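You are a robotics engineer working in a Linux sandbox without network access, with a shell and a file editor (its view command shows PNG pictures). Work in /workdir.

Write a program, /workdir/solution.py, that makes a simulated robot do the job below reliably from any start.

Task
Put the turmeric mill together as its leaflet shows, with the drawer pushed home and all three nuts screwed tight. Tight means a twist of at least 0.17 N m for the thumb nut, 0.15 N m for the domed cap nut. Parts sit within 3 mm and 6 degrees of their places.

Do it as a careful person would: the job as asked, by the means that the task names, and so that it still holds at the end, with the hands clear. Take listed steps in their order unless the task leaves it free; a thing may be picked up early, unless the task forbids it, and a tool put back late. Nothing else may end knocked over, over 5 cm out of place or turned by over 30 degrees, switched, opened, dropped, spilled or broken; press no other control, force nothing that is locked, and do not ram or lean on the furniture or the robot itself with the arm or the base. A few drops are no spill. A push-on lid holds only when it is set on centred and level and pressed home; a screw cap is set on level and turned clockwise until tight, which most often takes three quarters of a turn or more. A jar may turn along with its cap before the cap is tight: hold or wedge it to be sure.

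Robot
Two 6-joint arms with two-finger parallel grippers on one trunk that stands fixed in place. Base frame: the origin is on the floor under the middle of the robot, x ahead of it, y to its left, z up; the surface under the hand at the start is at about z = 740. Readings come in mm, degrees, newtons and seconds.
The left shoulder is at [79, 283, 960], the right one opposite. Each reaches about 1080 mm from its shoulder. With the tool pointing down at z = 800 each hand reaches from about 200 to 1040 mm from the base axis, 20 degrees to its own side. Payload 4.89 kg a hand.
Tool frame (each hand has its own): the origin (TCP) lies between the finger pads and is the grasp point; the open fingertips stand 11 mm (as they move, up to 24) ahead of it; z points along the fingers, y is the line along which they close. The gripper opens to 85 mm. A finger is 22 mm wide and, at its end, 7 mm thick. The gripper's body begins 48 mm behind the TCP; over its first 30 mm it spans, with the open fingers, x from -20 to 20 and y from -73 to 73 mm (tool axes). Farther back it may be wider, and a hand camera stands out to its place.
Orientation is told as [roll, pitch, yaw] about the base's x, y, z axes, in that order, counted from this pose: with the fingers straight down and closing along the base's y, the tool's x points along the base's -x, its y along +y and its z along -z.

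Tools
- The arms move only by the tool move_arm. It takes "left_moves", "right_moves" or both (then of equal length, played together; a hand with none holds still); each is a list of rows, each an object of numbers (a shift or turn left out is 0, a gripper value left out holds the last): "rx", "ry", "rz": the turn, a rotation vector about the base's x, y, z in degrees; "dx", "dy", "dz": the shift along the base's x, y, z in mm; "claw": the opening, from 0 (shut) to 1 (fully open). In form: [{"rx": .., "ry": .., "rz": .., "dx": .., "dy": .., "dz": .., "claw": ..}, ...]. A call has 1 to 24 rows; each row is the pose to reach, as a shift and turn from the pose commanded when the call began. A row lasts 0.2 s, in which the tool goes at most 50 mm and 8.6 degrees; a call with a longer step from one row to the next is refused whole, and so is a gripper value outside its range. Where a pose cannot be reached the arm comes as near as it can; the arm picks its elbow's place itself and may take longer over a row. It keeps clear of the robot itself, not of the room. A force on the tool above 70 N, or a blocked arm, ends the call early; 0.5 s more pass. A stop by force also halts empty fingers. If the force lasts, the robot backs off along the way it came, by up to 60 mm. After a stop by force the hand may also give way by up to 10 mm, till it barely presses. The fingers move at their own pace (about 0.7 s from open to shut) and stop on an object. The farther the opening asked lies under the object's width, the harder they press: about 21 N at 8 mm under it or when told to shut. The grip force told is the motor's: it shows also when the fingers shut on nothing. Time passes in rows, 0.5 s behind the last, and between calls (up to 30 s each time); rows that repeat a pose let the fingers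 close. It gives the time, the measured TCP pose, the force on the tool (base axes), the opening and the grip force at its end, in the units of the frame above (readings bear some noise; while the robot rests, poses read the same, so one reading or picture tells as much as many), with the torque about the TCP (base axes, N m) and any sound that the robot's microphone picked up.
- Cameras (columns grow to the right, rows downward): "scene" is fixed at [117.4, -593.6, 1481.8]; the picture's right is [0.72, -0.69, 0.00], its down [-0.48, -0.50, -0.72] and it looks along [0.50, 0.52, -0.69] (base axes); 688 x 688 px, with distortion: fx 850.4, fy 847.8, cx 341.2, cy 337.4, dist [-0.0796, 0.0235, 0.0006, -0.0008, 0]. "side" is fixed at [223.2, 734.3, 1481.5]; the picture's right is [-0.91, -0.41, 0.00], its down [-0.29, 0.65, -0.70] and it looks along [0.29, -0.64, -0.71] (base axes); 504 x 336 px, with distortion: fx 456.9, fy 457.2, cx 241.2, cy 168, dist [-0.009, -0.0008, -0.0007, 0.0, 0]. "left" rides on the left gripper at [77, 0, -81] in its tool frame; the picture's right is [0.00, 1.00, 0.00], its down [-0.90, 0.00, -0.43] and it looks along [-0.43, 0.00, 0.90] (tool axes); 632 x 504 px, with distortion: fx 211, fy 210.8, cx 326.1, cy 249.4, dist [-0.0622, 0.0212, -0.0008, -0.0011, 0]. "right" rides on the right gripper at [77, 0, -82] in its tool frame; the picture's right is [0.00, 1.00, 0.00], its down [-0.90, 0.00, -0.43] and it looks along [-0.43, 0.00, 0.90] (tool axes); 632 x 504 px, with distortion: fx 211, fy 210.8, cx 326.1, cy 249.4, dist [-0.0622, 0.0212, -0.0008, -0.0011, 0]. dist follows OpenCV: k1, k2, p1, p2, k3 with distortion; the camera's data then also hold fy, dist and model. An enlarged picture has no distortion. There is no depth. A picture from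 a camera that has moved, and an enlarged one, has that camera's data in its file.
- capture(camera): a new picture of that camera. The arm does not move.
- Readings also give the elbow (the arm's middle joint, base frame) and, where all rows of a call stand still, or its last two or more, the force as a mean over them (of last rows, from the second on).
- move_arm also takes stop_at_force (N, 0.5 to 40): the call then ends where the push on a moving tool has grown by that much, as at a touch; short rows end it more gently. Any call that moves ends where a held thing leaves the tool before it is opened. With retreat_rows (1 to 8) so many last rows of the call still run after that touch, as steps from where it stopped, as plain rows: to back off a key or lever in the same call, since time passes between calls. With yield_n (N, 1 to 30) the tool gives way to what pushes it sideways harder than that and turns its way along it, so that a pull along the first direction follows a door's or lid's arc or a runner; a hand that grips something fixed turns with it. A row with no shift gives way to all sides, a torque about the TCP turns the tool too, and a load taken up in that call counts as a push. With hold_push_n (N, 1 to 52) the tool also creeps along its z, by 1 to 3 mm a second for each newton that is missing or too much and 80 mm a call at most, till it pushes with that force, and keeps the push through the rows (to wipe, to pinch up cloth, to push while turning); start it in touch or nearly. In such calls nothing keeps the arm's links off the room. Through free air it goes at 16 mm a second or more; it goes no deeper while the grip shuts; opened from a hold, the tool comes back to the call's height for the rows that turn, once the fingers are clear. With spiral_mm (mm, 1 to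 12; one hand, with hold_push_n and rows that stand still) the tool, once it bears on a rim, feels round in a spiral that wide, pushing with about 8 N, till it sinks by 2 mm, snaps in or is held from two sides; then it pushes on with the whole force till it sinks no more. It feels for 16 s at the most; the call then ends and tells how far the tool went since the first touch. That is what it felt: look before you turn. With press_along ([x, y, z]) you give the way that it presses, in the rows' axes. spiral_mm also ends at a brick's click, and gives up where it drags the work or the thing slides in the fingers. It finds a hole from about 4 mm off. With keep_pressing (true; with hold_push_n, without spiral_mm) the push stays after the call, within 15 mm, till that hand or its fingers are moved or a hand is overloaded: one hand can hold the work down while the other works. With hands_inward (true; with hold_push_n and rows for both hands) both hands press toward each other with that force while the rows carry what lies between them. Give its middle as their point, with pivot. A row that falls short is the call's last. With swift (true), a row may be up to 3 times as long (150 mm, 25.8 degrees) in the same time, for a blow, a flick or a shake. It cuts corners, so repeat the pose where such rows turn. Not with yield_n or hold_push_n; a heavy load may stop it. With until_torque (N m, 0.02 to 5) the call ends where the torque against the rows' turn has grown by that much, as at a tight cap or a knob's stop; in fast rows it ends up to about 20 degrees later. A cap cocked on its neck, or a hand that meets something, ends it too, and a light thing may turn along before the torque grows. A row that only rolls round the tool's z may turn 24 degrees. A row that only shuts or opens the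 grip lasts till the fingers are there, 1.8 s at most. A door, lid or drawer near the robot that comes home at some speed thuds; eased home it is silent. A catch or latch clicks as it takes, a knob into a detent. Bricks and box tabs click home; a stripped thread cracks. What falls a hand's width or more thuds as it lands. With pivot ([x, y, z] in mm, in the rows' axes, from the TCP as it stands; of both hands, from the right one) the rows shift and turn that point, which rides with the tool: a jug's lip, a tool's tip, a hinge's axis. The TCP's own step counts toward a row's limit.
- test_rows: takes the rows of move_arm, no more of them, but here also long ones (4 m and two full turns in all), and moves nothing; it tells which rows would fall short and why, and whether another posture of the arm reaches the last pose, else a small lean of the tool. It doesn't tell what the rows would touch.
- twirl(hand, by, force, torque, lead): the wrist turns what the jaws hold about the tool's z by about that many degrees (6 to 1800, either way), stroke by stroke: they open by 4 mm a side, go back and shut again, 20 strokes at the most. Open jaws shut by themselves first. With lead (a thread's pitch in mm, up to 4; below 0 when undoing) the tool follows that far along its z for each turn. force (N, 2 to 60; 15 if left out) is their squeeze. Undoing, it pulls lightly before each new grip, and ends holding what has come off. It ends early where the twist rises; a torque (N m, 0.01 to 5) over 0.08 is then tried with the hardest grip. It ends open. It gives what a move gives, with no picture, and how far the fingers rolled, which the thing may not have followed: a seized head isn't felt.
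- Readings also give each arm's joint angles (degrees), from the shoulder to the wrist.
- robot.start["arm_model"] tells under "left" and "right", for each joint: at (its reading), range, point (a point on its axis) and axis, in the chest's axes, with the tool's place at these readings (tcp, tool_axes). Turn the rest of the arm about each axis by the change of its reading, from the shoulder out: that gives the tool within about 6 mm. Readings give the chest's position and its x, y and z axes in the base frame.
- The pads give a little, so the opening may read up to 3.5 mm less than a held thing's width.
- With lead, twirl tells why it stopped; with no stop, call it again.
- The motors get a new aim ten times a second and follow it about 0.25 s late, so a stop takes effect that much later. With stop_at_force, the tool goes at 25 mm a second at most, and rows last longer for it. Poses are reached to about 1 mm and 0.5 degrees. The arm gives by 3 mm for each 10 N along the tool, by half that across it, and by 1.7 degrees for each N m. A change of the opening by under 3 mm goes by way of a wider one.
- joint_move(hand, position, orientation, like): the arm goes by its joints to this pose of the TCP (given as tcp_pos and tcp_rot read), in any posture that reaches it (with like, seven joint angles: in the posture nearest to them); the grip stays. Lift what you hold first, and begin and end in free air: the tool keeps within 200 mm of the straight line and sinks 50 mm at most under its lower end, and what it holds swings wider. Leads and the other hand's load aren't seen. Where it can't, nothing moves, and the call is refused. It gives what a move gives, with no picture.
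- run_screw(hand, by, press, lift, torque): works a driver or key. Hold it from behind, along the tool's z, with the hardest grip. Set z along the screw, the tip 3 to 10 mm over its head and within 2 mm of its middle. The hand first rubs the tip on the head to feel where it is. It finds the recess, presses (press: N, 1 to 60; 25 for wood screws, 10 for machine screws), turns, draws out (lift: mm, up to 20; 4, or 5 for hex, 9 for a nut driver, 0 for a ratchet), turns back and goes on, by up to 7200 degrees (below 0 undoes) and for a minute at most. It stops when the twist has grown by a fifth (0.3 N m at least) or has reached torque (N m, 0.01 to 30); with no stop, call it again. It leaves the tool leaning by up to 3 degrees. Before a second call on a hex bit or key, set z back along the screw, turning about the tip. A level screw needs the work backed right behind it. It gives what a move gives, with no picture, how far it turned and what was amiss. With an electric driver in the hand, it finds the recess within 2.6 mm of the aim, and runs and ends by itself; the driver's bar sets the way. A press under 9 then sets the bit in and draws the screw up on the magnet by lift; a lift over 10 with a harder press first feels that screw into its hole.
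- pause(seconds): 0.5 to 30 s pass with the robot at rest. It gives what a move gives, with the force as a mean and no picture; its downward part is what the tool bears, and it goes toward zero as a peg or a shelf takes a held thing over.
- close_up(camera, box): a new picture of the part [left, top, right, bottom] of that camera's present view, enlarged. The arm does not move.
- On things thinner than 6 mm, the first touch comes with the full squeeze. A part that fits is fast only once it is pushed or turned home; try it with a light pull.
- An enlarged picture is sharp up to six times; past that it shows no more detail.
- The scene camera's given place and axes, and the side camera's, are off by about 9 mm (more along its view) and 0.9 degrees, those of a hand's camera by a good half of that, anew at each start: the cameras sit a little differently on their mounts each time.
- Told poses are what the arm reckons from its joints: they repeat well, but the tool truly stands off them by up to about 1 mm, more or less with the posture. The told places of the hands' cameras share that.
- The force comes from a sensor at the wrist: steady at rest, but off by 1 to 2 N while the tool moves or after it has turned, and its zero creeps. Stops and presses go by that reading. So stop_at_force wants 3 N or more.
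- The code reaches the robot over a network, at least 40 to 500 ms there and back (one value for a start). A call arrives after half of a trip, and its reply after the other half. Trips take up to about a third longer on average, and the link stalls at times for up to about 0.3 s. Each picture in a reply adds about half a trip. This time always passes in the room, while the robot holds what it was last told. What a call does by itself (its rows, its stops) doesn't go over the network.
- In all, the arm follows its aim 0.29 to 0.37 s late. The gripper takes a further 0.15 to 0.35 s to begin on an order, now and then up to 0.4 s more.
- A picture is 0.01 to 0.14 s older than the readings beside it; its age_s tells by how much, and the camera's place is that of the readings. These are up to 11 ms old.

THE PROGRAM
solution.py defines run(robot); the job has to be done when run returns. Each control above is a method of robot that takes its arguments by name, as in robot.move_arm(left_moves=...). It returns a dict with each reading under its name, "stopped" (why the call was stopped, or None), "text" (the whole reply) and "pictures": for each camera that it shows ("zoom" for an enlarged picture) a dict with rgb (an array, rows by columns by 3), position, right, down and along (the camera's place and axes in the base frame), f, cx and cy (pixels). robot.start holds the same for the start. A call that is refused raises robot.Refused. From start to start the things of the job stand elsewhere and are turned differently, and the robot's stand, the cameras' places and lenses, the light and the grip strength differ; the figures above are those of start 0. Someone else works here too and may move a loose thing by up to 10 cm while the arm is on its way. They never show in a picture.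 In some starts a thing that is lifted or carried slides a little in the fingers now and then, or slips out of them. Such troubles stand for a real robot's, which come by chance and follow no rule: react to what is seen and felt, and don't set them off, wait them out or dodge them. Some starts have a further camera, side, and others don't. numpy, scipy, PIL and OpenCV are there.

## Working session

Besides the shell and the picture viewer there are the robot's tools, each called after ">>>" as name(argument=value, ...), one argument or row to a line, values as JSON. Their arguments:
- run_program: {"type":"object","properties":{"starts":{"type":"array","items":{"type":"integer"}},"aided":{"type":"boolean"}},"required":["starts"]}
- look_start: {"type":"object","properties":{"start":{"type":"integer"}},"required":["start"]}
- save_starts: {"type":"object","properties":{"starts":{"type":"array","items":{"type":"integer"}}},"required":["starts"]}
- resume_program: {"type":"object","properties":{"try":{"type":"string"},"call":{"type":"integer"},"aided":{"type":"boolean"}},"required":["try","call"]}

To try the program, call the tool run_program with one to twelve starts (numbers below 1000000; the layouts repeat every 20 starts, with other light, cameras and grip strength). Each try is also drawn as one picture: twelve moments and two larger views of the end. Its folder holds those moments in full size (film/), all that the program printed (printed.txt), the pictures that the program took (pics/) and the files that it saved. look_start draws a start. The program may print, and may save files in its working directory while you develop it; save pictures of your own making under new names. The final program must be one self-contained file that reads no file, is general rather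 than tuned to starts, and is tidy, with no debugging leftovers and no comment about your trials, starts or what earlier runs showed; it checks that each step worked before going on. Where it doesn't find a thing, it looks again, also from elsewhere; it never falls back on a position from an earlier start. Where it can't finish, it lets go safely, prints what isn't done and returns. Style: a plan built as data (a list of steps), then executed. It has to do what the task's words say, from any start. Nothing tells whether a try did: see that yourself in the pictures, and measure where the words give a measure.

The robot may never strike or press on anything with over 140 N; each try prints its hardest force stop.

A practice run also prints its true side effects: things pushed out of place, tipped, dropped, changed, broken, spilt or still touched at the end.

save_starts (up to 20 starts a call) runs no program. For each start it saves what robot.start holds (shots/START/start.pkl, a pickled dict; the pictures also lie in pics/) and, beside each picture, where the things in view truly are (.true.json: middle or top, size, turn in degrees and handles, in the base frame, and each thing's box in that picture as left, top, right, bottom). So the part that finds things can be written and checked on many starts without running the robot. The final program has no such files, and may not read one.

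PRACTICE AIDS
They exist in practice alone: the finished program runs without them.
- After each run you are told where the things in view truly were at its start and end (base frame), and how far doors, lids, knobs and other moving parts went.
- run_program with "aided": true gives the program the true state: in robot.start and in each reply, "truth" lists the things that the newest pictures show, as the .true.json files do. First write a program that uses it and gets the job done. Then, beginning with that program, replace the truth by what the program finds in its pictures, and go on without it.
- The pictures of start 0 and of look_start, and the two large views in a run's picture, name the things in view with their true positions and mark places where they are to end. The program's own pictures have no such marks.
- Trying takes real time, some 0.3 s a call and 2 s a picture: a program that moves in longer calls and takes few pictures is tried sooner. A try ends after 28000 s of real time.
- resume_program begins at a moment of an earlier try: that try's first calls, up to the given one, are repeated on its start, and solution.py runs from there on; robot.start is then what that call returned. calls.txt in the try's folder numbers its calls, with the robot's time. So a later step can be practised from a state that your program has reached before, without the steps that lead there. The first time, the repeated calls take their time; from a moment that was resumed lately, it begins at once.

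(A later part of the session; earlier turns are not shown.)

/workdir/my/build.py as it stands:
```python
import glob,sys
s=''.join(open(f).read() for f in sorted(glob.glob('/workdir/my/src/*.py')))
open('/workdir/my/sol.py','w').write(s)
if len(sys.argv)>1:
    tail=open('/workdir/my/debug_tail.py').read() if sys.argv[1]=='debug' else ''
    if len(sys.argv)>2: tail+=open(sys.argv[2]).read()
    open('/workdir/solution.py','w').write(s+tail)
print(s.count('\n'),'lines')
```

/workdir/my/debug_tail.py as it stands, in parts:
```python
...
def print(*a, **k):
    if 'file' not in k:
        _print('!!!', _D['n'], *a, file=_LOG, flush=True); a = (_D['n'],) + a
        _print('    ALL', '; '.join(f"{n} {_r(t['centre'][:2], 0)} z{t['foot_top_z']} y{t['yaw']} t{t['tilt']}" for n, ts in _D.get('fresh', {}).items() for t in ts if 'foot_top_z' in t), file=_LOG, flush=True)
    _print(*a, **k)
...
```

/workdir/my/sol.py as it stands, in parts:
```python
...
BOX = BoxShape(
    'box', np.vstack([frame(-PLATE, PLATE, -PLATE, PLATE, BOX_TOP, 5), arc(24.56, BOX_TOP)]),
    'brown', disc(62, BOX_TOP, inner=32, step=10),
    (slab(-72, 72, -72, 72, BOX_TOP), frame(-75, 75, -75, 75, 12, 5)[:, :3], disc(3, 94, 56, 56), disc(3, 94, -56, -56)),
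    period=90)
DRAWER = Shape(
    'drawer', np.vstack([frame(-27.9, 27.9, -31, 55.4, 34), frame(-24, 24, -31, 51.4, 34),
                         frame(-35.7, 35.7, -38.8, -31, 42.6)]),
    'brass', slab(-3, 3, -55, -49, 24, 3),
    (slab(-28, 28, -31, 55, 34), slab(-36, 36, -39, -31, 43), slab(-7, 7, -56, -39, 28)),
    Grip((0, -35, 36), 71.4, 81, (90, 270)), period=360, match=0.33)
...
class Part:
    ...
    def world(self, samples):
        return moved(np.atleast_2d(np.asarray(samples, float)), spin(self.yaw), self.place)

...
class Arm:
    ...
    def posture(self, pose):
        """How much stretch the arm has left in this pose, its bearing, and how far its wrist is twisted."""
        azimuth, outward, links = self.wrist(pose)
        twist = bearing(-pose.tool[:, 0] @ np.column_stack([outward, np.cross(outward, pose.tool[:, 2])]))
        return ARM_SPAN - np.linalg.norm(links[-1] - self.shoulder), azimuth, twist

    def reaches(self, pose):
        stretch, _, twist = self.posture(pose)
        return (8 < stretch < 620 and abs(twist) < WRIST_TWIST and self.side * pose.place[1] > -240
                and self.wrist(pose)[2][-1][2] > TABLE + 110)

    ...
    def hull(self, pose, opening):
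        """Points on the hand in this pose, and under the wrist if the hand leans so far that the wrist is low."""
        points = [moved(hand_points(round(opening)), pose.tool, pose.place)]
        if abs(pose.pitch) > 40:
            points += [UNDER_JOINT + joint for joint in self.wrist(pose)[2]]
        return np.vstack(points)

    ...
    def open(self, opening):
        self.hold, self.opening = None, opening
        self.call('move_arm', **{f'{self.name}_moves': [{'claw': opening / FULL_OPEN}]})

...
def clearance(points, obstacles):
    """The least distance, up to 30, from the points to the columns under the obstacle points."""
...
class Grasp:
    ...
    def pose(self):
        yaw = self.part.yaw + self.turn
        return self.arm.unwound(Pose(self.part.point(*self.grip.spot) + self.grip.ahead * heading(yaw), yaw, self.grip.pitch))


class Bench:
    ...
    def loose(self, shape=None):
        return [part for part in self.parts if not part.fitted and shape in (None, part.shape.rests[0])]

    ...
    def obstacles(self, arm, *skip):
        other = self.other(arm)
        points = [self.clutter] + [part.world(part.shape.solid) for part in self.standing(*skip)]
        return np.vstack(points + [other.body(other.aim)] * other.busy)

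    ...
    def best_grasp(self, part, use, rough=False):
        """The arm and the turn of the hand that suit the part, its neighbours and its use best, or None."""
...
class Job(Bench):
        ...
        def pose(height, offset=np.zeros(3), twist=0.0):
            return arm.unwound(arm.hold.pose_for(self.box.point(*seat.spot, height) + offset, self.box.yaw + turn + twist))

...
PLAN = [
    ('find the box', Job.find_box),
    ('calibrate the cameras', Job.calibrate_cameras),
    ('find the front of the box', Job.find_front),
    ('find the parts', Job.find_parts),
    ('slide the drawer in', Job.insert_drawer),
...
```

```bash
cd /workdir/my; cat lg.sh; bash lg.sh 023_start56 22 54 200
```

```text
#!/bin/bash
# lg.sh RUN from to : compact log
awk -v a=$2 -v b=$3 '{ if ($1 ~ /^[0-9]+$/) n=$1; if (n>=a && n<=b) print }' /workdir/runs/$1/log.txt | grep -v "^[0-9]* close_up" | sed -E "s/\['stopped in row ([0-9]+)[^:]*: (the [a-z]+).*/r\1 \2/; s/\{'stop_at_force': ([0-9.]+)\}/sf\1/; s/\{'until_torque': ([0-9.]+)\}/ut\1/; s/, /,/g; s/  +/ /g; s/(<[a-z_]+<[a-z_]+)<[a-z_]+/\1/" | cut -c1-${4:-200}
 calibrate [2.42,1.74,-0.55,-0.01,0.11,0.69] box [619.8,119.0,741.2] yaw 78.5 score 0.00 ERR [0.8,-0.0,1.2] yaw -0.5 tilt 0
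### find the front of the box @call 22 clock 31.6 cpu 3
23 34.3 l move<travel<find_front 9 [508.9,141.1,991.6] [0.1,0.0,-11.3] F [-0.4,0.4,0.7] T [-0.07,-0.05,-0.02] w 85.2 0.1 
 opening_contrast 259 0.38 ERR [0.8,-0.0,1.2] yaw -0.5 tilt 0
### find the parts @call 24 clock 34.3 cpu 3
 find_part hopper -> hopper [606.8,-97.4,741.2] yaw 110.0 score 0.92 ERR [0.8,-0.4,1.2] yaw -0.0 tilt 0
 find_part drawer -> drawer [517.1,278.6,741.2] yaw 86.9 score 0.87 ERR [-0.9,-1.4,1.2] yaw -0.1 tilt 0
 find_part lid -> lid [718.6,416.4,741.2] yaw 0.0 score 0.96 ERR [-1.4,-0.6,1.2] yaw 0.0 tilt 0
 find_part crank -> crank [748.2,-45.5,741.2] yaw 276.2 score 0.90 ERR [0.6,0.2,1.2] yaw 1.2 tilt 0
 find_part ring burr -> ring burr [715.2,280.8,741.2] yaw 0.0 score 0.89 ERR [-0.8,-1.2,1.2] yaw 0.0 tilt 0
 find_part collar -> collar [418.3,161.3,741.2] yaw -0.0 score 1.00 ERR [-0.7,-0.7,1.2] yaw 0.0 tilt 0
 find_part burr shaft -> burr shaft [747.8,201.3,741.2] yaw 0.0 score 0.68 ERR [-0.2,-0.7,1.2] yaw 0.0 tilt 0
 find_part cap nut -> cap nut [469.6,-252.3,741.2] yaw 0.0 score 0.96 ERR [0.6,0.7,1.2] yaw 0.0 tilt 0
 find_part thumb nut -> thumb nut [418.4,6.7,741.2] yaw -0.0 score 1.00 ERR [0.4,0.7,1.2] yaw 0.0 tilt 0
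 find_part thumb nut -> thumb nut [443.4,51.7,741.2] yaw -0.0 score 1.00 ERR [-0.6,-0.3,1.2] yaw 0.0 tilt 0
### slide the drawer in @call 24 clock 34.3 cpu 21
25 55.0 l move<travel<pick 5 [418.4,161.3,840.9] [0.0,0.3,-10.4] F [-0.7,0.5,0.4] T [-0.08,-0.09,-0.01] w 56.4 0.0 
 measure collar [419.4,161.2,740.2] yaw 0.0 score 0.98 ERR [0.4,-0.8,0.2] yaw 0.0 tilt 0 moved [1.0,-0.1,0.0] 0.0
27 56.3 l move<pick<fetch 2 [419.3,161.7,840.8] [0.0,0.3,-9.9] F [-0.7,0.3,0.5] T [-0.05,-0.11,0.0] w 56.4 0.0 
28 60.2 l move<pick<fetch 16 sf5 [419.6,161.3,765.3] [-0.1,-0.2,-9.9] F [0.0,0.1,0.6] T [-0.01,0.01,0.0] w 56.4 0.1 
29 61.9 l shut<pick<fetch 1 [419.6,161.3,765.3] [-0.1,-0.2,-9.9] F [-0.1,0.0,0.3] T [0.01,-0.01,0.0] w 0.0 19.4 
30 63.6 l open<pick<fetch 1 [419.6,161.3,765.3] [-0.1,-0.2,-9.9] F [0.0,-0.1,0.4] T [0.02,0.0,0.01] w 56.4 0.1 
31 64.9 l move<pick<fetch 3 [419.1,161.6,840.9] [-0.1,-0.2,-9.9] F [0.1,0.0,-0.5] T [0.02,0.02,-0.01] w 56.4 0.1 
32 66.1 l move<travel<pick 2 [419.2,161.6,840.7] [-0.1,-0.2,-9.9] F [0.1,-0.1,-0.1] T [0.04,0.02,0.0] w 56.4 0.1 
 measure collar [413.2,154.5,740.2] yaw 0.0 score 0.00 ERR [-55.8,-51.5,0.2] yaw 0.0 tilt 0 moved [-6.2,-6.7,0.0] -0.0
34 68.1 l move<travel<more_views 6 [476.6,161.5,1040.1] [0.2,0.0,-0.1] F [0.6,-0.2,-0.3] T [0.03,0.1,0.0] w 85.2 0.1 
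 find_part collar -> collar [467.6,205.6,740.2] yaw 0.0 score 0.98 ERR [-1.4,-0.4,0.2] yaw 0.0 tilt 0
36 70.4 l move<travel<inspect 6 [545.1,205.8,860.1] [-0.2,0.1,-0.1] F [0.6,0.2,0.1] T [-0.01,0.09,0.0] w 85.2 0.0 
 find_resting view 37 collar -> tilt 0.0 collar [468.8,205.5,740.2] yaw -0.0 score 0.91 ERR [-0.2,-0.5,0.2] yaw 0.0 tilt 0
38 72.2 l move<travel<pick 2 [545.0,205.8,871.8] [-0.2,0.0,0.0] F [0.3,0.2,-0.7] T [0.0,0.05,0.0] w 85.2 0.1 
39 74.9 l move<travel<pick 10 [468.2,205.6,840.6] [0.0,0.1,50.2] F [1.3,0.4,-1.0] T [-0.01,0.26,0.04] w 56.4 0.1 
 measure collar [468.6,205.8,740.2] yaw -0.0 score 0.98 ERR [-0.4,-0.2,0.2] yaw 0.0 tilt 0 moved [-0.2,0.3,0.0] -0.0
41 76.2 l move<pick<fetch 2 [468.3,205.5,840.7] [0.0,0.1,50.2] F [1.2,0.5,-1.2] T [-0.02,0.25,0.05] w 56.4 0.0 
42 80.1 l move<pick<fetch 16 sf5 [469.2,205.4,765.2] [0.0,0.1,50.2] F [-0.1,0.2,0.5] T [-0.02,-0.02,0.01] w 56.4 0.1 
43 81.6 l shut<pick<fetch 1 [469.2,205.4,765.2] [0.0,0.0,50.1] F [0.0,0.1,0.5] T [-0.02,-0.02,-0.01] w 39.1 24.9 
44 83.8 l move<travel<set_down 7 [389.8,198.6,790.1] [0.0,0.1,50.1] F [-0.2,0.5,-0.1] T [-0.08,-0.03,-0.02] w 39.1 24.7 
 held ERR [-0.2,-0.5,0.1] yaw 0.0 tilt 0
45 87.3 l move<set_down<clear_way 14 sf4 [390.5,198.7,765.1] [0.1,0.1,50.1] F [0.1,-0.3,0.8] T [0.04,0.01,0.0] w 39.1 24.6 STOP r14 the force
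 held ERR [0.5,-0.4,0.1] yaw 0.0 tilt 0
46 88.6 l open<let_go<set_down 1 [390.5,198.7,765.1] [0.0,0.1,50.1] F [0.0,-0.4,0.3] T [0.05,-0.01,0.0] w 56.1 0.1 
47 89.9 l move<set_down<clear_way 3 [390.2,198.7,840.4] [0.0,0.0,50.1] F [0.3,-0.7,-0.6] T [0.12,0.03,0.0] w 56.1 0.1 
!!! 47 Could not slide the drawer in: the drawer is out of reach.
 ALL mill box [619.0,119.0] z[740.0,834.0] y-101.0 t0; mill drawer [518.0,280.0] z[740.0,783.0] y87.0 t0; ring burr [716.0,282.0] z[740.0,770.0] y18.0 t0; burr shaft [748.0,202.0] z[740.0,866.0] y-75.
48 91.2 l open<recover 1 [390.1,198.7,840.4] [0.0,0.1,50.1] F [0.3,-0.5,-0.6] T [0.08,0.04,0.0] w 66.0 0.0 
49 92.9 l move<recover 5 [390.4,199.3,980.3] [0.0,0.0,50.1] F [-0.1,0.1,-0.6] T [-0.02,-0.02,-0.01] w 66.0 0.1 
!!! 49 Could not slide the drawer in: the drawer is out of reach.
 ALL mill box [619.0,119.0] z[740.0,834.0] y-101.0 t0; mill drawer [518.0,280.0] z[740.0,783.0] y87.0 t0; ring burr [716.0,282.0] z[740.0,770.0] y18.0 t0; burr shaft [748.0,202.0] z[740.0,866.0] y-75.
50 94.2 l open<recover 1 [390.5,199.2,980.2] [0.0,0.0,49.6] F [0.2,-0.3,-0.5] T [0.05,0.04,0.0] w 76.0 0.1 
51 95.3 l move<recover 2 [390.5,199.2,980.2] [0.0,0.0,49.6] F [-0.1,-0.2,-0.5] T [0.04,0.0,0.0] w 76.0 0.0 
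!!! 51 Could not slide the drawer in: the drawer is out of reach.
 ALL mill box [619.0,119.0] z[740.0,834.0] y-101.0 t0; mill drawer [518.0,280.0] z[740.0,783.0] y87.0 t0; ring burr [716.0,282.0] z[740.0,770.0] y18.0 t0; burr shaft [748.0,202.0] z[740.0,866.0] y-75.
### take the hands clear @call 51 clock 95.3 cpu 23
52 96.6 l open<recover<clear_hands 1 [390.5,199.2,980.2] [0.0,0.0,49.6] F [0.1,-0.4,-0.4] T [0.06,0.03,0.0] w 85.2 0.0 
53 97.8 l move<recover<clear_hands 2 [390.5,199.2,980.2] [0.0,0.0,49.6] F [0.0,-0.3,-0.5] T [0.04,0.02,0.0] w 85.2 0.1 
54 100.1 l move<travel<park 8 [449.9,469.6,1039.6] [0.1,0.0,0.2] F [-1.3,-1.2,0.9] T [0.15,-0.24,-0.04] w 85.2 0.1 
!!! 54 Not done: slide the drawer in; push the drawer home; set the ring burr in; stand the burr shaft in it; set the hopper on its studs; screw the first thumb nut tight; screw the second thumb nut t
 ALL mill box [619.0,119.0] z[740.0,834.0] y-101.0 t0; mill drawer [518.0,280.0] z[740.0,783.0] y87.0 t0; ring burr [716.0,282.0] z[740.0,770.0] y18.0 t0; burr shaft [748.0,202.0] z[740.0,866.0] y-75.
END clock 100.1 cpu 23.122475606
```

```bash
cd /workdir/my; sed -n 80,140p debug_tail.py; ls ../runs/023_start56 | head -30; cat mkresume.py
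```

```text
    v = _view(self, window); v.number = _D['n']; _keep(v, (self.name, _D.get('fresh'))); return v
Arm.view = _v
def _constants():
    named = {k: v for k, v in globals().items() if isinstance(v, Shape)}
    for i, step in enumerate(PLAN):
        for j, a in enumerate(step[2:]):
            named[f'{step[0]}/{j}'] = a
            if hasattr(a, 'seat'): named[f'{step[0]}/{j}s'] = a.seat
    return named
def _dump(job):
    names = {id(v): k for k, v in _constants().items()}
    class P(_pk.Pickler):
        def persistent_id(s, o):
            if isinstance(o, _Proxy): return 'robot'
            if isinstance(o, View) or (isinstance(o, dict) and ('rgb' in o or 'pictures' in o)): return 'none'
            if isinstance(o, type) and o.__module__ == __name__: return 'class ' + o.__name__
            return names.get(id(o))
    b = _io.BytesIO(); P(b).dump(job); return b.getvalue()
def _load(data, robot):
    named = _constants()
    class U(_pk.Unpickler):
        def persistent_load(s, k):
            return robot if k == 'robot' else None if k == 'none' else globals()[k[6:]] if k.startswith('class ') else named[k]
    return U(_io.BytesIO(data)).load()
_attempt0 = attempt
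class _End(BaseException): pass
def _attempt(job, name, *a):
    _D['job'] = job; _D['step'] = name; action = a[0]
    def traced(*b):
        try: return action(*b)
        except Trouble: raise
        except Exception:
            _log(_tb.format_exc()); raise
    a = (traced,) + a[1:]
    if name == _D['stop']: raise _End()
    _log(f'### {name} @call {_D["n"]} clock {_D["clock"]} cpu {_time.process_time():.0f}')
    try: open(f'state_{_D["n"]}_{name.replace(" ", "_")}.pkl', 'wb').write(_dump(job))
    except Exception as e: _log('no state', repr(e))
    try: return _attempt0(job, name, *a)
    finally: _pk.dump(_D['views'], open('views.pkl', 'wb'))
attempt = _attempt
_print = print
def print(*a, **k):
    if 'file' not in k:
        _print('!!!', _D['n'], *a, file=_LOG, flush=True); a = (_D['n'],) + a
        _print('    ALL', '; '.join(f"{n} {_r(t['centre'][:2], 0)} z{t['foot_top_z']} y{t['yaw']} t{t['tilt']}" for n, ts in _D.get('fresh', {}).items() for t in ts if 'foot_top_z' in t), file=_LOG, flush=True)
    _print(*a, **k)
_run, _Job = run, Job
def run(robot):
    global Job, PLAN
    robot = _Proxy(robot)
    if _D['resume']:
        _D['n'], name, data, lens = _D['resume']
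        job = _load(_b64.b64decode(data), robot)
        readings = dict(robot.start)
        for arm in job.arms:
            arm.readings = {**readings} if arm is job.arms[0] else job.arms[0].readings
            arm.lens = dict(lens[arm.name], rgb=np.zeros((504, 632, 3)))
        job.views = []
        k = [s[0] for s in PLAN].index(name)
        _keepc = _constants(); globals()['_constants'] = lambda: _keepc
calls.txt
film
film.png
log.txt
pics
printed.txt
solution.py
state_0_find_the_box.pkl
state_10_calibrate_the_cameras.pkl
state_22_find_the_front_of_the_box.pkl
state_24_find_the_parts.pkl
state_24_slide_the_drawer_in.pkl
state_51_take_the_hands_clear.pkl
views.pkl
"""python3 mkresume.py RUN 'step words' [extra.py] -> builds solution.py for resume_program; prints call number"""
import sys,glob,base64,json,os,re
run,words=sys.argv[1:3]
f=[f for f in glob.glob(f'/workdir/runs/{run}/state_*.pkl') if words.replace(' ','_') in f][0]
n,name=re.match(r'state_(\d+)_(.*)\.pkl',os.path.basename(f)).groups()
lens={h:dict(f=211,cx=326.1,cy=249.4) for h in('left','right')}
st=run.split('start')[1]
for h in lens:
    for d in sorted(glob.glob(f'/workdir/runs/*_start{st}')):
        if os.path.exists(f'{d}/pics/000_{h}.json'):
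            j=json.load(open(f'{d}/pics/000_{h}.json')); lens[h]={k:j[k] for k in('f','cx','cy')}; break
s=f"\n_D['resume']=({n},{name.replace('_',' ')!r},{base64.b64encode(open(f,'rb').read()).decode()!r},{lens})\n"
if len(sys.argv)>3: s+=open(sys.argv[3]).read()
open('/workdir/my/x_resume.py','w').write(s); os.system('python3 /workdir/my/build.py debug /workdir/my/x_resume.py'); print('try',run,'call',n)
```

View /workdir/runs/023_start56/film.png

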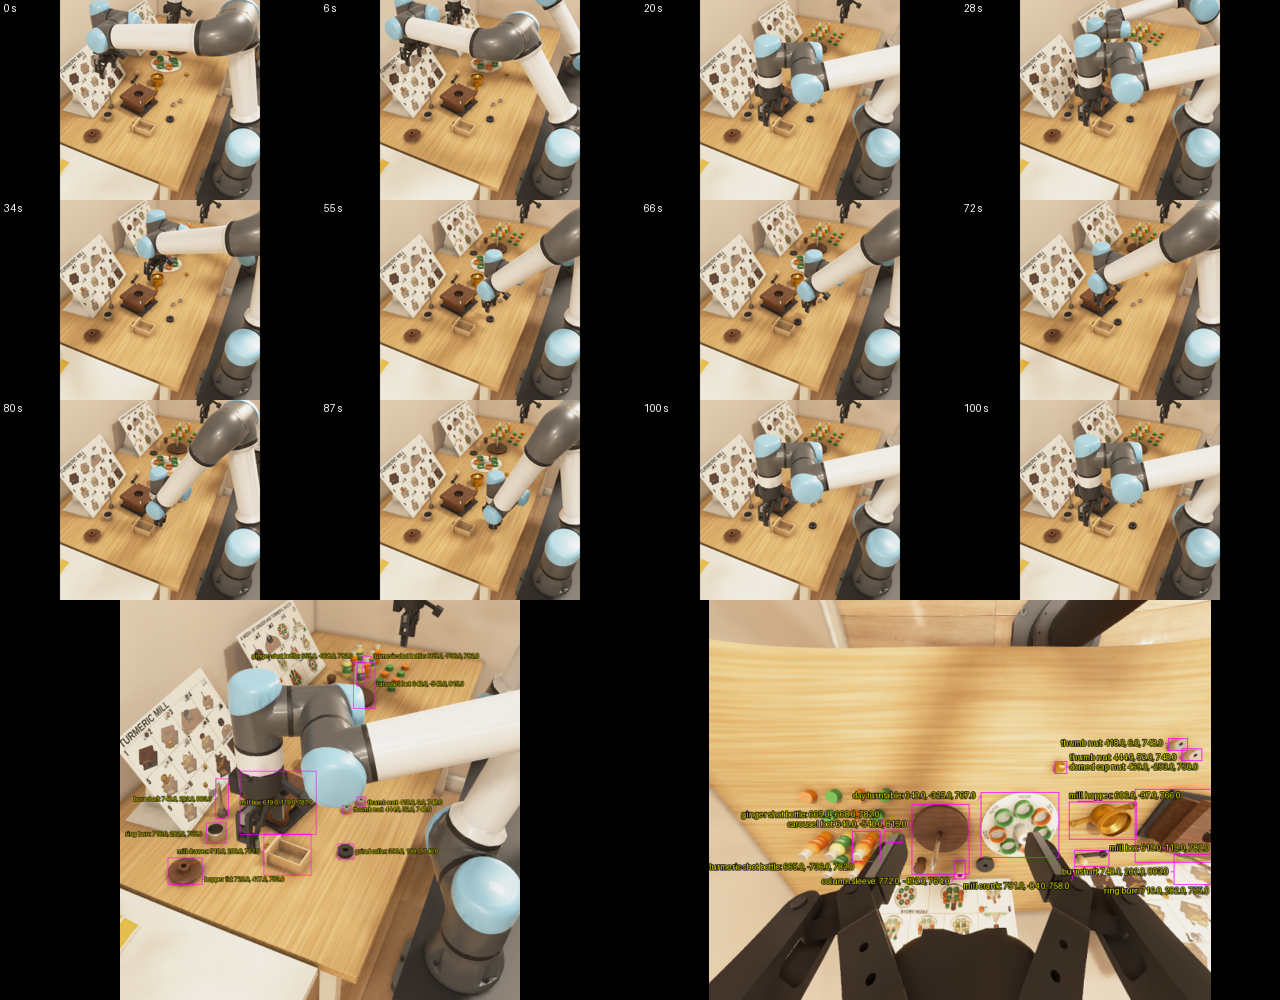

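```bash
cd /workdir/my; cat > st.py <<'EOF'
"""load(run, words) -> job from a state pkl"""
import glob,pickle,io,sol
from sol import *
def load(run,words):
    f=[f for f in glob.glob(f'/workdir/runs/{run}/state_*.pkl') if words.replace(' ','_') in f][0]
    named={k:v for k,v in vars(sol).items() if isinstance(v,Shape)}
    for step in PLAN:
        for j,a in enumerate(step[2:]):
            named[f'{step[0]}/{j}']=a
            if hasattr(a,'seat'): named[f'{step[0]}/{j}s']=a.seat
    class U(pickle.Unpickler):
        def persistent_load(s,k): return None if k in('robot','none') else getattr(sol,k[6:]) if k.startswith('class ') else named[k]
    return U(open(f,'rb')).load()
EOF
cat > t22.py <<'EOF'
from st import *
job=load('023_start56','take the hands')
d=job.loose(DRAWER)[0]
for arm in job.arms:
    for turn in (90,270):
        g=Grasp(0,0,arm,d,DRAWER.grip,turn); p=g.pose()
        print(arm.name,turn,p.place.round(),round(p.yaw),np.round(arm.posture(p)),arm.reaches(p),clearance(arm.hull(p,81),job.obstacles(arm,d)),clearance(arm.hull(p,81),job.clutter),clearance(arm.hull(p,81),job.box.world(BOX.solid)))
print(job.best_grasp(d,any_use,True))
c=job.clutter; print(c[np.hypot(*(c-d.place).T[:2])<150].round()[::3].tolist())
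EOF
python3 t22.py 2>&1 | cut -c1-600
```

```text
left 90 [552. 277. 777.] 177 [418.  -1. 178.] False 0.8488277792930603 30.0 0.8488277792930603
left 270 [552. 277. 777.] -3 [418.  -1.  -2.] True 0.8488277792930603 30.0 0.8488277792930603
right 90 [552. 277. 777.] 177 [ 72.  46. 131.] False 0.8488277792930603 30.0 0.8488277792930603
right 270 [552. 277. 777.] -3 [ 72.  46. -49.] False 0.8488277792930603 30.0 0.8488277792930603
Grasp(merit=np.float64(-53.60512294001598), room=0.8488277792930603, arm=<sol.Arm object at 0x7f1f742ebe00>, part=Part(shape=Shape(name='drawer', edges=array([[-27.9       ,  53.91034483,  34.        ,   0.        ,
         -1.        ,   0.        ],
       [-27.9       ,  50.93103448,  34.        ,   0.        ,
         -1.        ,   0.        ],
       [-27.9       ,  47.95172414,  34.        ,   0.        ,
         -1.        ,   0.        ],
       ...,
       [-28.2625    , -31.        ,  42.6       ,  -1.        ,
          0.        ,   0.        ],
       [-31.2375    , -31.        ,  42.6       ,  -1.        ,
          0.        ,   0.        ],
       [-34.2125    , -31.        ,  42.6       ,  -1.        ,
          0.        ,   0.        ]], shape=(236, 6)), paint='brass', painted=array([[ -3., -55.,  24.],
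       [ -3., -52.,  24.],
       [ -3., -49.,  24.],
       [  0., -55.,  24.],
       [  0., -52.,  24.],
       [  0., -49.,  24.],
       [  3., -55.,  24.],
       [  3., -52.,  24.],
       [  3., -49.,  24.]]), blocks=(array([[-28.        , -31.        ,  34.        ],
       [-28.        , -26.22222222,  34.        ],
       [-28.        , -21.44444444,  34.        ],
       [-28.        , -16.66666667,  34.        ],
       [-28.        , -11.88888889,  34.        ],
       [-28.        ,  -7.11111111,  34.        ],
       [-28.        ,  -2.33333333,  34.        ],
       [-28.        ,   2.44444444,  34.        ],
       [-28.        ,   7.22222222,  34.        ],
       [-28.        ,  12.        ,  34.        ],
       [-28.        ,  16.77777778,  34.        ],
       [-28.        ,  21.55555556,  34.        ],
       [-28.        ,  26.33333333,  34.        ],
       [-28.        ,  31.11111111,  34.        ],
       [-28.        ,  35.88888889,  34.        ],
       [-28.        ,  40.66666667,  34.        ],
       [-28.        ,  45.44444444,  34.        ],
       [-28.        ,  50.22222222,  34.        ],
       [-28.        ,  55.        ,  34.        ],
       [-23.33333333, -31.        ,  34.        ],
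       [-23.33333333, -26.22222222,  34.        ],
       [-23.33333333, -21.44444444,  34.        ],
       [-23.33333333, -16.66666667,  34.        ],
       [-23.33333333, -11.88888889,  34.        ],
       [-23.33333333,  -7.11111111,  34.        ],
       [-23.33333333,  -2.33333333,  34.        ],
       [-23.33333333,   2.44444444,  34.        ],
       [-23.33333333,   7.22222222,  34.        ],
       [-23.33333333,  12.        ,  34.        ],
       [-23.33333333,  16.77777778,  34.        ],
       [-23.33333333,  21.55555556,  34.        ],
       [-23.33333333,  26.33333333,  34.        ],
       [-23.33333333,  31.11111111,  34.        ],
       [-23.33333333,  35.88888889,  34.        ],
       [-23.33333333,  40.66666667,  34.        ],
       [-23.33333333,  45.44444444,  34.        ],
       [-23.33333333,  50.22222222,  34.        ],
       [-23.33333333,  55.        ,  34.        ],
       [-18.66666667, -31.        ,  34.        ],
       [-18.66666667, -26.22222222,  34.        ],
       [-18.66666667, -21.44444444,  34.        ],
       [-18.66666667, -16.66666667,  34.        ],
       [-18.66666667, -11.88888889,  34.        ],
       [-18.66666667,  -7.11111111,  34.        ],
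       [-18.66666667,  -2.33333333,  34.        ],
       [-18.66666667,   2.44444444,  34.        ],
       [-18.66666667,   7.22222222,  34.        ],
       [-18.66666667,  12.        ,  34.        ],
       [-18.66666667,  16.77777778,  34.        ],
       [-18.66666667,  21.55555556,  34.        ],
       [-18.66666667,  26.33333333,  34.        ],
       [-18.66666667,  31.11111111,  34.        ],
       [-18.66666667,  35.88888889,  34.        ],
       [-18.66666667,  40.66666667,  34.        ],
       [-18.66666667,  45.44444444,  34.        ],
       [-18.66666667,  50.22222222,  34.        ],
       [-18.66666667,  55.        ,  34.        ],
       [-14.        , -31.        ,  34.        ],
       [-14.        , -26.22222222,  34.        ],
       [-14.        , -21.44444444,  34.        ],
       [-14.        , -16.66666667,  34.        ],
       [-14.        , -11.88888889,  34.        ],
       [-14.        ,  -7.11111111,  34.        ],
       [-14.        ,  -2.33333333,  34.        ],
       [-14.        ,   2.44444444,  34.        ],
       [-14.        ,   7.22222222,  34.        ],
       [-14.        ,  12.        ,  34.        ],
       [-14.        ,  16.77777778,  34.        ],
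       [-14.        ,  21.55555556,  34.        ],
       [-14.        ,  26.33333333,  34.        ],
       [-14.        ,  31.11111111,  34.        ],
       [-14.        ,  35.88888889,  34.        ],
       [-14.        ,  40.66666667,  34.        ],
       [-14.        ,  45.44444444,  34.        ],
       [-14.        ,  50.22222222,  34.        ],
       [-14.        ,  55.        ,  34.        ],
       [ -9.33333333, -31.        ,  34.        ],
       [ -9.33333333, -26.22222222,  34.        ],
       [ -9.33333333, -21.44444444,  34.        ],
       [ -9.33333333, -16.66666667,  34.        ],
       [ -9.33333333, -11.88888889,  34.        ],
       [ -9.33333333,  -7.11111111,  34.        ],
       [ -9.33333333,  -2.33333333,  34.        ],
       [ -9.33333333,   2.44444444,  34.        ],
       [ -9.33333333,   7.22222222,  34.        ],
       [ -9.33333333,  12.        ,  34.        ],
       [ -9.33333333,  16.77777778,  34.        ],
       [ -9.33333333,  21.55555556,  34.        ],
       [ -9.33333333,  26.33333333,  34.        ],
       [ -9.33333333,  31.11111111,  34.        ],
       [ -9.33333333,  35.88888889,  34.        ],
       [ -9.33333333,  40.66666667,  34.        ],
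       [ -9.33333333,  45.44444444,  34.        ],
       [ -9.33333333,  50.22222222,  34.        ],
       [ -9.33333333,  55.        ,  34.        ],
       [ -4.66666667, -31.        ,  34.        ],
       [ -4.66666667, -26.22222222,  34.        ],
       [ -4.66666667, -21.44444444,  34.        ],
       [ -4.66666667, -16.66666667,  34.        ],
       [ -4.66666667, -11.88888889,  34.        ],
       [ -4.66666667,  -7.11111111,  34.        ],
       [ -4.66666667,  -2.33333333,  34.        ],
       [ -4.66666667,   2.44444444,  34.        ],
       [ -4.66666667,   7.22222222,  34.        ],
       [ -4.66666667,  12.        ,  34.        ],
       [ -4.66666667,  16.77777778,  34.        ],
       [ -4.66666667,  21.55555556,  34.        ],
       [ -4.66666667,  26.33333333,  34.        ],
       [ -4.66666667,  31.11111111,  34.        ],
       [ -4.66666667,  35.88888889,  34.        ],
       [ -4.66666667,  40.66666667,  34.        ],
       [ -4.66666667,  45.44444444,  34.        ],
       [ -4.66666667,  50.22222222,  34.        ],
       [ -4.66666667,  55.        ,  34.        ],
       [  0.        , -31.        ,  34.        ],
       [  0.        , -26.22222222,  34.        ],
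       [  0.        , -21.44444444,  34.        ],
       [  0.        , -16.66666667,  34.        ],
       [  0.        , -11.88888889,  34.        ],
       [  0.        ,  -7.11111111,  34.        ],
       [  0.        ,  -2.33333333,  34.        ],
       [  0.        ,   2.44444444,  34.        ],
       [  0.        ,   7.22222222,  34.        ],
       [  0.        ,  12.        ,  34.        ],
       [  0.        ,  16.77777778,  34.        ],
       [  0.        ,  21.55555556,  34.        ],
       [  0.        ,  26.33333333,  34.        ],
       [  0.        ,  31.11111111,  34.        ],
       [  0.        ,  35.88888889,  34.        ],
       [  0.        ,  40.66666667,  34.        ],
       [  0.        ,  45.44444444,  34.        ],
       [  0.        ,  50.22222222,  34.        ],
       [  0.        ,  55.        ,  34.        ],
       [  4.66666667, -31.        ,  34.        ],
       [  4.66666667, -26.22222222,  34.        ],
       [  4.66666667, -21.44444444,  34.        ],
       [  4.66666667, -16.66666667,  34.        ],
       [  4.66666667, -11.88888889,  34.        ],
       [  4.66666667,  -7.11111111,  34.        ],
       [  4.66666667,  -2.33333333,  34.        ],
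       [  4.66666667,   2.44444444,  34.        ],
       [  4.66666667,   7.22222222,  34.        ],
       [  4.66666667,  12.        ,  34.        ],
       [  4.66666667,  16.77777778,  34.        ],
       [  4.66666667,  21.55555556,  34.        ],
       [  4.66666667,  26.33333333,  34.        ],
       [  4.66666667,  31.11111111,  34.        ],
       [  4.66666667,  35.88888889,  34.        ],
       [  4.66666667,  40.66666667,  34.        ],
       [  4.66666667,  45.44444444,  34.        ],
       [  4.66666667,  50.22222222,  34.        ],
       [  4.66666667,  55.        ,  34.        ],
       [  9.33333333, -31.        ,  34.        ],
       [  9.33333333, -26.22222222,  34.        ],
       [  9.33333333, -21.44444444,  34.        ],
       [  9.33333333, -16.66666667,  34.        ],
       [  9.33333333, -11.88888889,  34.        ],
       [  9.33333333,  -7.11111111,  34.        ],
       [  9.33333333,  -2.33333333,  34.        ],
       [  9.33333333,   2.44444444,  34.        ],
       [  9.33333333,   7.22222222,  34.        ],
       [  9.33333333,  12.        ,  34.        ],
       [  9.33333333,  16.77777778,  34.        ],
       [  9.33333333,  21.55555556,  34.        ],
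       [  9.33333333,  26.33333333,  34.        ],
       [  9.33333333,  31.11111111,  34.        ],
       [  9.33333333,  35.88888889,  34.        ],
       [  9.33333333,  40.66666667,  34.        ],
       [  9.33333333,  45.44444444,  34.        ],
       [  9.33333333,  50.22222222,  34.        ],
       [  9.33333333,  55.        ,  34.        ],
       [ 14.        , -31.        ,  34.        ],
       [ 14.        , -26.22222222,  34.        ],
       [ 14.        , -21.44444444,  34.        ],
       [ 14.        , -16.66666667,  34.        ],
       [ 14.        , -11.88888889,  34.        ],
       [ 14.        ,  -7.11111111,  34.        ],
       [ 14.        ,  -2.33333333,  34.        ],
       [ 14.        ,   2.44444444,  34.        ],
       [ 14.        ,   7.22222222,  34.        ],
       [ 14.        ,  12.        ,  34.        ],
       [ 14.        ,  16.77777778,  34.        ],
       [ 14.        ,  21.55555556,  34.        ],
       [ 14.        ,  26.33333333,  34.        ],
       [ 14.        ,  31.11111111,  34.        ],
       [ 14.        ,  35.88888889,  34.        ],
       [ 14.        ,  40.66666667,  34.        ],
       [ 14.        ,  45.44444444,  34.        ],
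       [ 14.        ,  50.22222222,  34.        ],
       [ 14.        ,  55.        ,  34.        ],
       [ 18.66666667, -31.        ,  34.        ],
       [ 18.66666667, -26.22222222,  34.        ],
       [ 18.66666667, -21.44444444,  34.        ],
       [ 18.66666667, -16.66666667,  34.        ],
       [ 18.66666667, -11.88888889,  34.        ],
       [ 18.66666667,  -7.11111111,  34.        ],
       [ 18.66666667,  -2.33333333,  34.        ],
       [ 18.66666667,   2.44444444,  34.        ],
       [ 18.66666667,   7.22222222,  34.        ],
       [ 18.66666667,  12.        ,  34.        ],
       [ 18.66666667,  16.77777778,  34.        ],
       [ 18.66666667,  21.55555556,  34.        ],
       [ 18.66666667,  26.33333333,  34.        ],
       [ 18.66666667,  31.11111111,  34.        ],
       [ 18.66666667,  35.88888889,  34.        ],
       [ 18.66666667,  40.66666667,  34.        ],
       [ 18.66666667,  45.44444444,  34.        ],
       [ 18.66666667,  50.22222222,  34.        ],
       [ 18.66666667,  55.        ,  34.        ],
       [ 23.33333333, -31.        ,  34.        ],
       [ 23.33333333, -26.22222222,  34.        ],
       [ 23.33333333, -21.44444444,  34.        ],
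       [ 23.33333333, -16.66666667,  34.        ],
       [ 23.33333333, -11.88888889,  34.        ],
       [ 23.33333333,  -7.11111111,  34.        ],
       [ 23.33333333,  -2.33333333,  34.        ],
       [ 23.33333333,   2.44444444,  34.        ],
       [ 23.33333333,   7.22222222,  34.        ],
       [ 23.33333333,  12.        ,  34.        ],
       [ 23.33333333,  16.77777778,  34.        ],
       [ 23.33333333,  21.55555556,  34.        ],
       [ 23.33333333,  26.33333333,  34.        ],
       [ 23.33333333,  31.11111111,  34.        ],
       [ 23.33333333,  35.88888889,  34.        ],
       [ 23.33333333,  40.66666667,  34.        ],
       [ 23.33333333,  45.44444444,  34.        ],
       [ 23.33333333,  50.22222222,  34.        ],
       [ 23.33333333,  55.        ,  34.        ],
       [ 28.        , -31.        ,  34.        ],
       [ 28.        , -26.22222222,  34.        ],
       [ 28.        , -21.44444444,  34.        ],
       [ 28.        , -16.66666667,  34.        ],
       [ 28.        , -11.88888889,  34.        ],
       [ 28.        ,  -7.11111111,  34.        ],
       [ 28.        ,  -2.33333333,  34.        ],
       [ 28.        ,   2.44444444,  34.        ],
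       [ 28.        ,   7.22222222,  34.        ],
       [ 28.        ,  12.        ,  34.        ],
       [ 28.        ,  16.77777778,  34.        ],
       [ 28.        ,  21.55555556,  34.        ],
       [ 28.        ,  26.33333333,  34.        ],
       [ 28.        ,  31.11111111,  34.        ],
       [ 28.        ,  35.88888889,  34.        ],
       [ 28.        ,  40.66666667,  34.        ],
       [ 28.        ,  45.44444444,  34.        ],
       [ 28.        ,  50.22222222,  34.        ],
       [ 28.        ,  55.        ,  34.        ]]), array([[-36. , -39. ,  43. ],
       [-36. , -35. ,  43. ],
       [-36. , -31. ,  43. ],
       [-31.2, -39. ,  43. ],
       [-31.2, -35. ,  43. ],
       [-31.2, -31. ,  43. ],
       [-26.4, -39. ,  43. ],
       [-26.4, -35. ,  43. ],
       [-26.4, -31. ,  43. ],
       [-21.6, -39. ,  43. ],
       [-21.6, -35. ,  43. ],
       [-21.6, -31. ,  43. ],
       [-16.8, -39. ,  43. ],
       [-16.8, -35. ,  43. ],
       [-16.8, -31. ,  43. ],
       [-12. , -39. ,  43. ],
       [-12. , -35. ,  43. ],
       [-12. , -31. ,  43. ],
       [ -7.2, -39. ,  43. ],
       [ -7.2, -35. ,  43. ],
       [ -7.2, -31. ,  43. ],
       [ -2.4, -39. ,  43. ],
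       [ -2.4, -35. ,  43. ],
       [ -2.4, -31. ,  43. ],
       [  2.4, -39. ,  43. ],
       [  2.4, -35. ,  43. ],
       [  2.4, -31. ,  43. ],
       [  7.2, -39. ,  43. ],
       [  7.2, -35. ,  43. ],
       [  7.2, -31. ,  43. ],
       [ 12. , -39. ,  43. ],
       [ 12. , -35. ,  43. ],
       [ 12. , -31. ,  43. ],
       [ 16.8, -39. ,  43. ],
       [ 16.8, -35. ,  43. ],
       [ 16.8, -31. ,  43. ],
       [ 21.6, -39. ,  43. ],
       [ 21.6, -35. ,  43. ],
       [ 21.6, -31. ,  43. ],
       [ 26.4, -39. ,  43. ],
       [ 26.4, -35. ,  43. ],
       [ 26.4, -31. ,  43. ],
       [ 31.2, -39. ,  43. ],
       [ 31.2, -35. ,  43. ],
       [ 31.2, -31. ,  43. ],
       [ 36. , -39. ,  43. ],
       [ 36. , -35. ,  43. ],
       [ 36. , -31. ,  43. ]]), array([[ -7.        , -56.        ,  28.        ],
       [ -7.        , -51.75      ,  28.        ],
       [ -7.        , -47.5       ,  28.        ],
       [ -7.        , -43.25      ,  28.        ],
       [ -7.        , -39.        ,  28.        ],
       [ -2.33333333, -56.        ,  28.        ],
       [ -2.33333333, -51.75      ,  28.        ],
       [ -2.33333333, -47.5       ,  28.        ],
       [ -2.33333333, -43.25      ,  28.        ],
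       [ -2.33333333, -39.        ,  28.        ],
       [  2.33333333, -56.        ,  28.        ],
       [  2.33333333, -51.75      ,  28.        ],
       [  2.33333333, -47.5       ,  28.        ],
       [  2.33333333, -43.25      ,  28.        ],
       [  2.33333333, -39.        ,  28.        ],
       [  7.        , -56.        ,  28.        ],
       [  7.        , -51.75      ,  28.        ],
       [  7.        , -47.5       ,  28.        ],
       [  7.        , -43.25      ,  28.        ],
       [  7.        , -39.        ,  28.        ]])), grip=Grip(spot=(0, -35, 36), width=71.4, opening=81, turns=(90, 270), pitch=0.0, ahead=0.0, rough=False), drums=(), period=360, match=0.33, round=None, tilt=0.0, spare_grips=()), place=array([517.08073186, 278.61897023, 741.21609912]), yaw=np.float64(86.93253140713034), score=0.0, clarity=0.0, fitted=False, last=None, slides=0), grip=Grip(spot=(0, -35, 36), width=71.4, opening=81, turns=(90, 270), pitch=0.0, ahead=0.0, rough=False), turn=270)
[]
```

```bash
cd /workdir/my; bash lg.sh 023_start59 326 362 190 | grep -v "^ ALL"
```

```text
326 752.6 r move<travel<more_views 13 [846.4,-196.1,1039.6] [-0.3,-0.1,-0.1] F [-0.6,0.7,-1.0] T [0.04,-0.08,0.07] w 85.2 0.1 
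 find_part crank -> crank [789.7,-195.5,740.3] yaw 266.8 score 0.96 ERR [-0.3,0.0,0.3] yaw -0.2 tilt 0
328 756.3 r move<travel<inspect 6 [867.3,-195.2,859.9] [0.2,0.0,-0.1] F [-1.1,0.2,-1.0] T [0.12,-0.18,0.08] w 85.2 0.1 
 find_resting view 329 crank -> tilt 0.0 crank [790.0,-195.8,740.3] yaw 266.7 score 0.87 ERR [0.0,-0.2,0.3] yaw -0.3 tilt 0
330 766.9 r move<travel<pick 15 [787.9,-219.3,841.8] [0.1,0.0,-93.2] F [-0.7,1.2,-1.1] T [0.14,-0.15,0.16] w 32.4 0.0 
 measure crank [789.6,-196.0,740.3] yaw 266.8 score 0.77 ERR [-0.4,-0.4,0.3] yaw -0.2 tilt 0 moved [-0.4,-0.2,0.0] 0.1
332 768.9 r move<pick<fetch 2 [788.5,-220.3,841.6] [0.1,0.1,-93.2] F [-0.5,0.8,-1.3] T [0.19,-0.11,0.15] w 32.4 0.1 
333 773.1 r move<pick<fetch 16 sf5 [788.8,-220.0,766.8] [0.1,0.0,-93.2] F [-0.6,0.6,0.0] T [-0.09,-0.08,0.02] w 32.4 0.1 
334 774.9 r shut<pick<fetch 1 [788.8,-220.0,766.8] [0.1,0.0,-93.2] F [-0.1,0.3,-0.5] T [-0.06,-0.03,0.04] w 14.1 21.3 
335 780.0 r move<travel<insert 24 [729.3,-93.0,968.2] [-0.1,-0.2,8.6] F [0.6,-1.1,-0.1] T [-0.04,0.12,-0.12] w 0.0 15.7 STOP ['heard: thud','stopped in row 22 (right hand): the held thing le
 held ERR [-23.2,-4.1,206.7] yaw 35.6 tilt 79
!!! 335 Could not put the crank on: the crank has slipped out of the fingers.
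336 781.8 r open<recover 1 [729.1,-92.7,968.7] [-0.2,-0.2,8.3] F [-0.6,-0.5,0.1] T [-0.11,-0.07,-0.08] w 24.0 0.0 
337 783.2 r move<recover 2 [729.1,-92.7,980.4] [-0.2,-0.2,8.3] F [-0.4,-0.6,0.0] T [-0.09,-0.01,-0.09] w 24.0 0.1 
338 785.0 r move<travel<more_views 4 [815.6,-156.4,1039.9] [0.0,0.2,-0.4] F [0.3,0.3,0.0] T [-0.21,0.09,-0.07] w 84.9 0.1 
 find_part crank -> crank [724.1,-102.8,740.3] yaw 329.5 score 0.57 ERR [-4.6,-10.3,5.3] yaw -3.5 tilt 79
340 788.4 r move<travel<inspect 6 [801.0,-102.6,860.5] [0.1,0.0,-0.3] F [0.4,-0.2,0.4] T [-0.13,0.09,-0.07] w 84.9 0.0 
 find_resting view 341 crank -> tilt 79 crank [800.4,-121.6,740.3] yaw 63.3 score 0.85 ERR [37.4,-11.6,5.3] yaw 90.3 tilt 79
342 796.8 r move<travel<turn_shaft 4 [801.3,-102.6,966.7] [0.1,-0.1,-0.3] F [0.0,0.1,-0.2] T [-0.14,0.02,-0.08] w 84.9 0.1 
343 798.8 r move<travel<turn_shaft 5 [681.5,-15.8,969.3] [-0.2,-0.3,22.6] F [0.4,-0.6,0.7] T [-0.1,0.08,-0.11] w 33.3 0.0 
 find_hexagon ([681.6,-15.0,903.3],np.float64(28.3)) true 28.0
345 805.7 r move<travel<pick 24 [803.9,-114.1,844.4] [0.1,-26.3,-116.7] F [-0.4,0.4,0.4] T [-0.03,-0.09,0.07] w 45.3 0.0 
 measure crank [800.7,-120.4,740.3] yaw 65.7 score 0.69 ERR [37.7,-10.4,5.3] yaw 92.7 tilt 79 moved [0.4,1.2,0.0] 2.4
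347 807.9 r move<pick<fetch 2 [803.4,-113.3,844.2] [0.0,-26.3,-114.4] F [-0.4,0.2,-0.1] T [-0.07,-0.09,0.06] w 45.3 0.0 
348 811.8 r move<pick<fetch 16 sf5 [804.6,-113.7,784.4] [-0.2,-26.3,-114.3] F [0.6,0.3,0.5] T [-0.06,0.07,0.02] w 44.7 0.1 STOP r15 the force
349 813.5 r move<pick<fetch 3 [803.7,-113.7,844.2] [0.0,-26.2,-114.4] F [-0.4,0.0,-0.6] T [-0.02,-0.02,0.0] w 45.3 0.1 
350 814.9 r move<travel<pick 2 [803.7,-113.7,844.2] [0.0,-26.3,-114.4] F [-0.6,0.1,-0.3] T [-0.02,-0.05,0.02] w 45.3 0.1 
 measure crank [800.7,-120.7,740.3] yaw 65.6 score 0.71 ERR [37.7,-10.7,5.3] yaw 92.6 tilt 79 moved [0.0,-0.3,0.0] -0.1
352 817.1 r move<pick<fetch 2 [803.7,-113.7,844.2] [0.0,-26.3,-114.4] F [-0.5,0.1,-0.3] T [-0.02,-0.05,0.02] w 45.3 0.0 
353 820.9 r move<pick<fetch 16 sf5 [804.0,-114.2,786.2] [-0.1,-26.3,-114.3] F [1.0,0.1,0.3] T [-0.03,0.09,-0.03] w 45.3 0.0 STOP r15 the force
354 822.5 r move<pick<fetch 3 [804.1,-113.7,844.5] [0.0,-26.2,-114.4] F [0.3,0.2,-0.2] T [-0.03,0.03,-0.02] w 45.3 0.0 
355 823.9 r move<travel<pick 2 [804.1,-113.7,844.4] [0.0,-26.3,-114.4] F [0.0,0.2,0.2] T [-0.02,-0.03,0.01] w 45.3 0.0 
 measure crank [800.7,-120.5,740.3] yaw 65.8 score 0.71 ERR [37.7,-10.5,5.3] yaw 92.8 tilt 79 moved [-0.0,0.3,0.0] 0.2
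357 826.1 r move<pick<fetch 2 [804.0,-113.7,844.4] [0.0,-26.3,-113.9] F [0.1,0.3,0.0] T [-0.05,0.0,0.02] w 45.3 0.0 
358 830.0 r move<pick<fetch 16 sf5 [804.4,-114.0,784.9] [-0.2,-26.3,-113.9] F [2.4,-0.9,0.0] T [0.03,0.16,-0.04] w 44.4 0.1 STOP r15 the force
359 831.6 r move<pick<fetch 3 [803.7,-113.6,844.2] [-0.2,-26.4,-114.2] F [-0.2,-0.4,0.3] T [0.08,-0.01,-0.02] w 45.3 0.1 
360 833.1 r move<travel<pick 2 [803.7,-113.5,844.1] [-0.2,-26.5,-114.2] F [-0.3,0.0,0.0] T [0.01,-0.03,0.0] w 45.3 0.0 
 measure crank [800.8,-120.8,740.3] yaw 65.9 score 0.71 ERR [37.8,-10.8,5.3] yaw 92.9 tilt 79 moved [0.2,-0.3,0.0] 0.1
362 835.3 r move<pick<fetch 2 [803.7,-113.5,844.1] [-0.2,-26.5,-114.2] F [-0.4,-0.2,0.1] T [0.05,-0.03,0.0] w 45.3 0.1 
```

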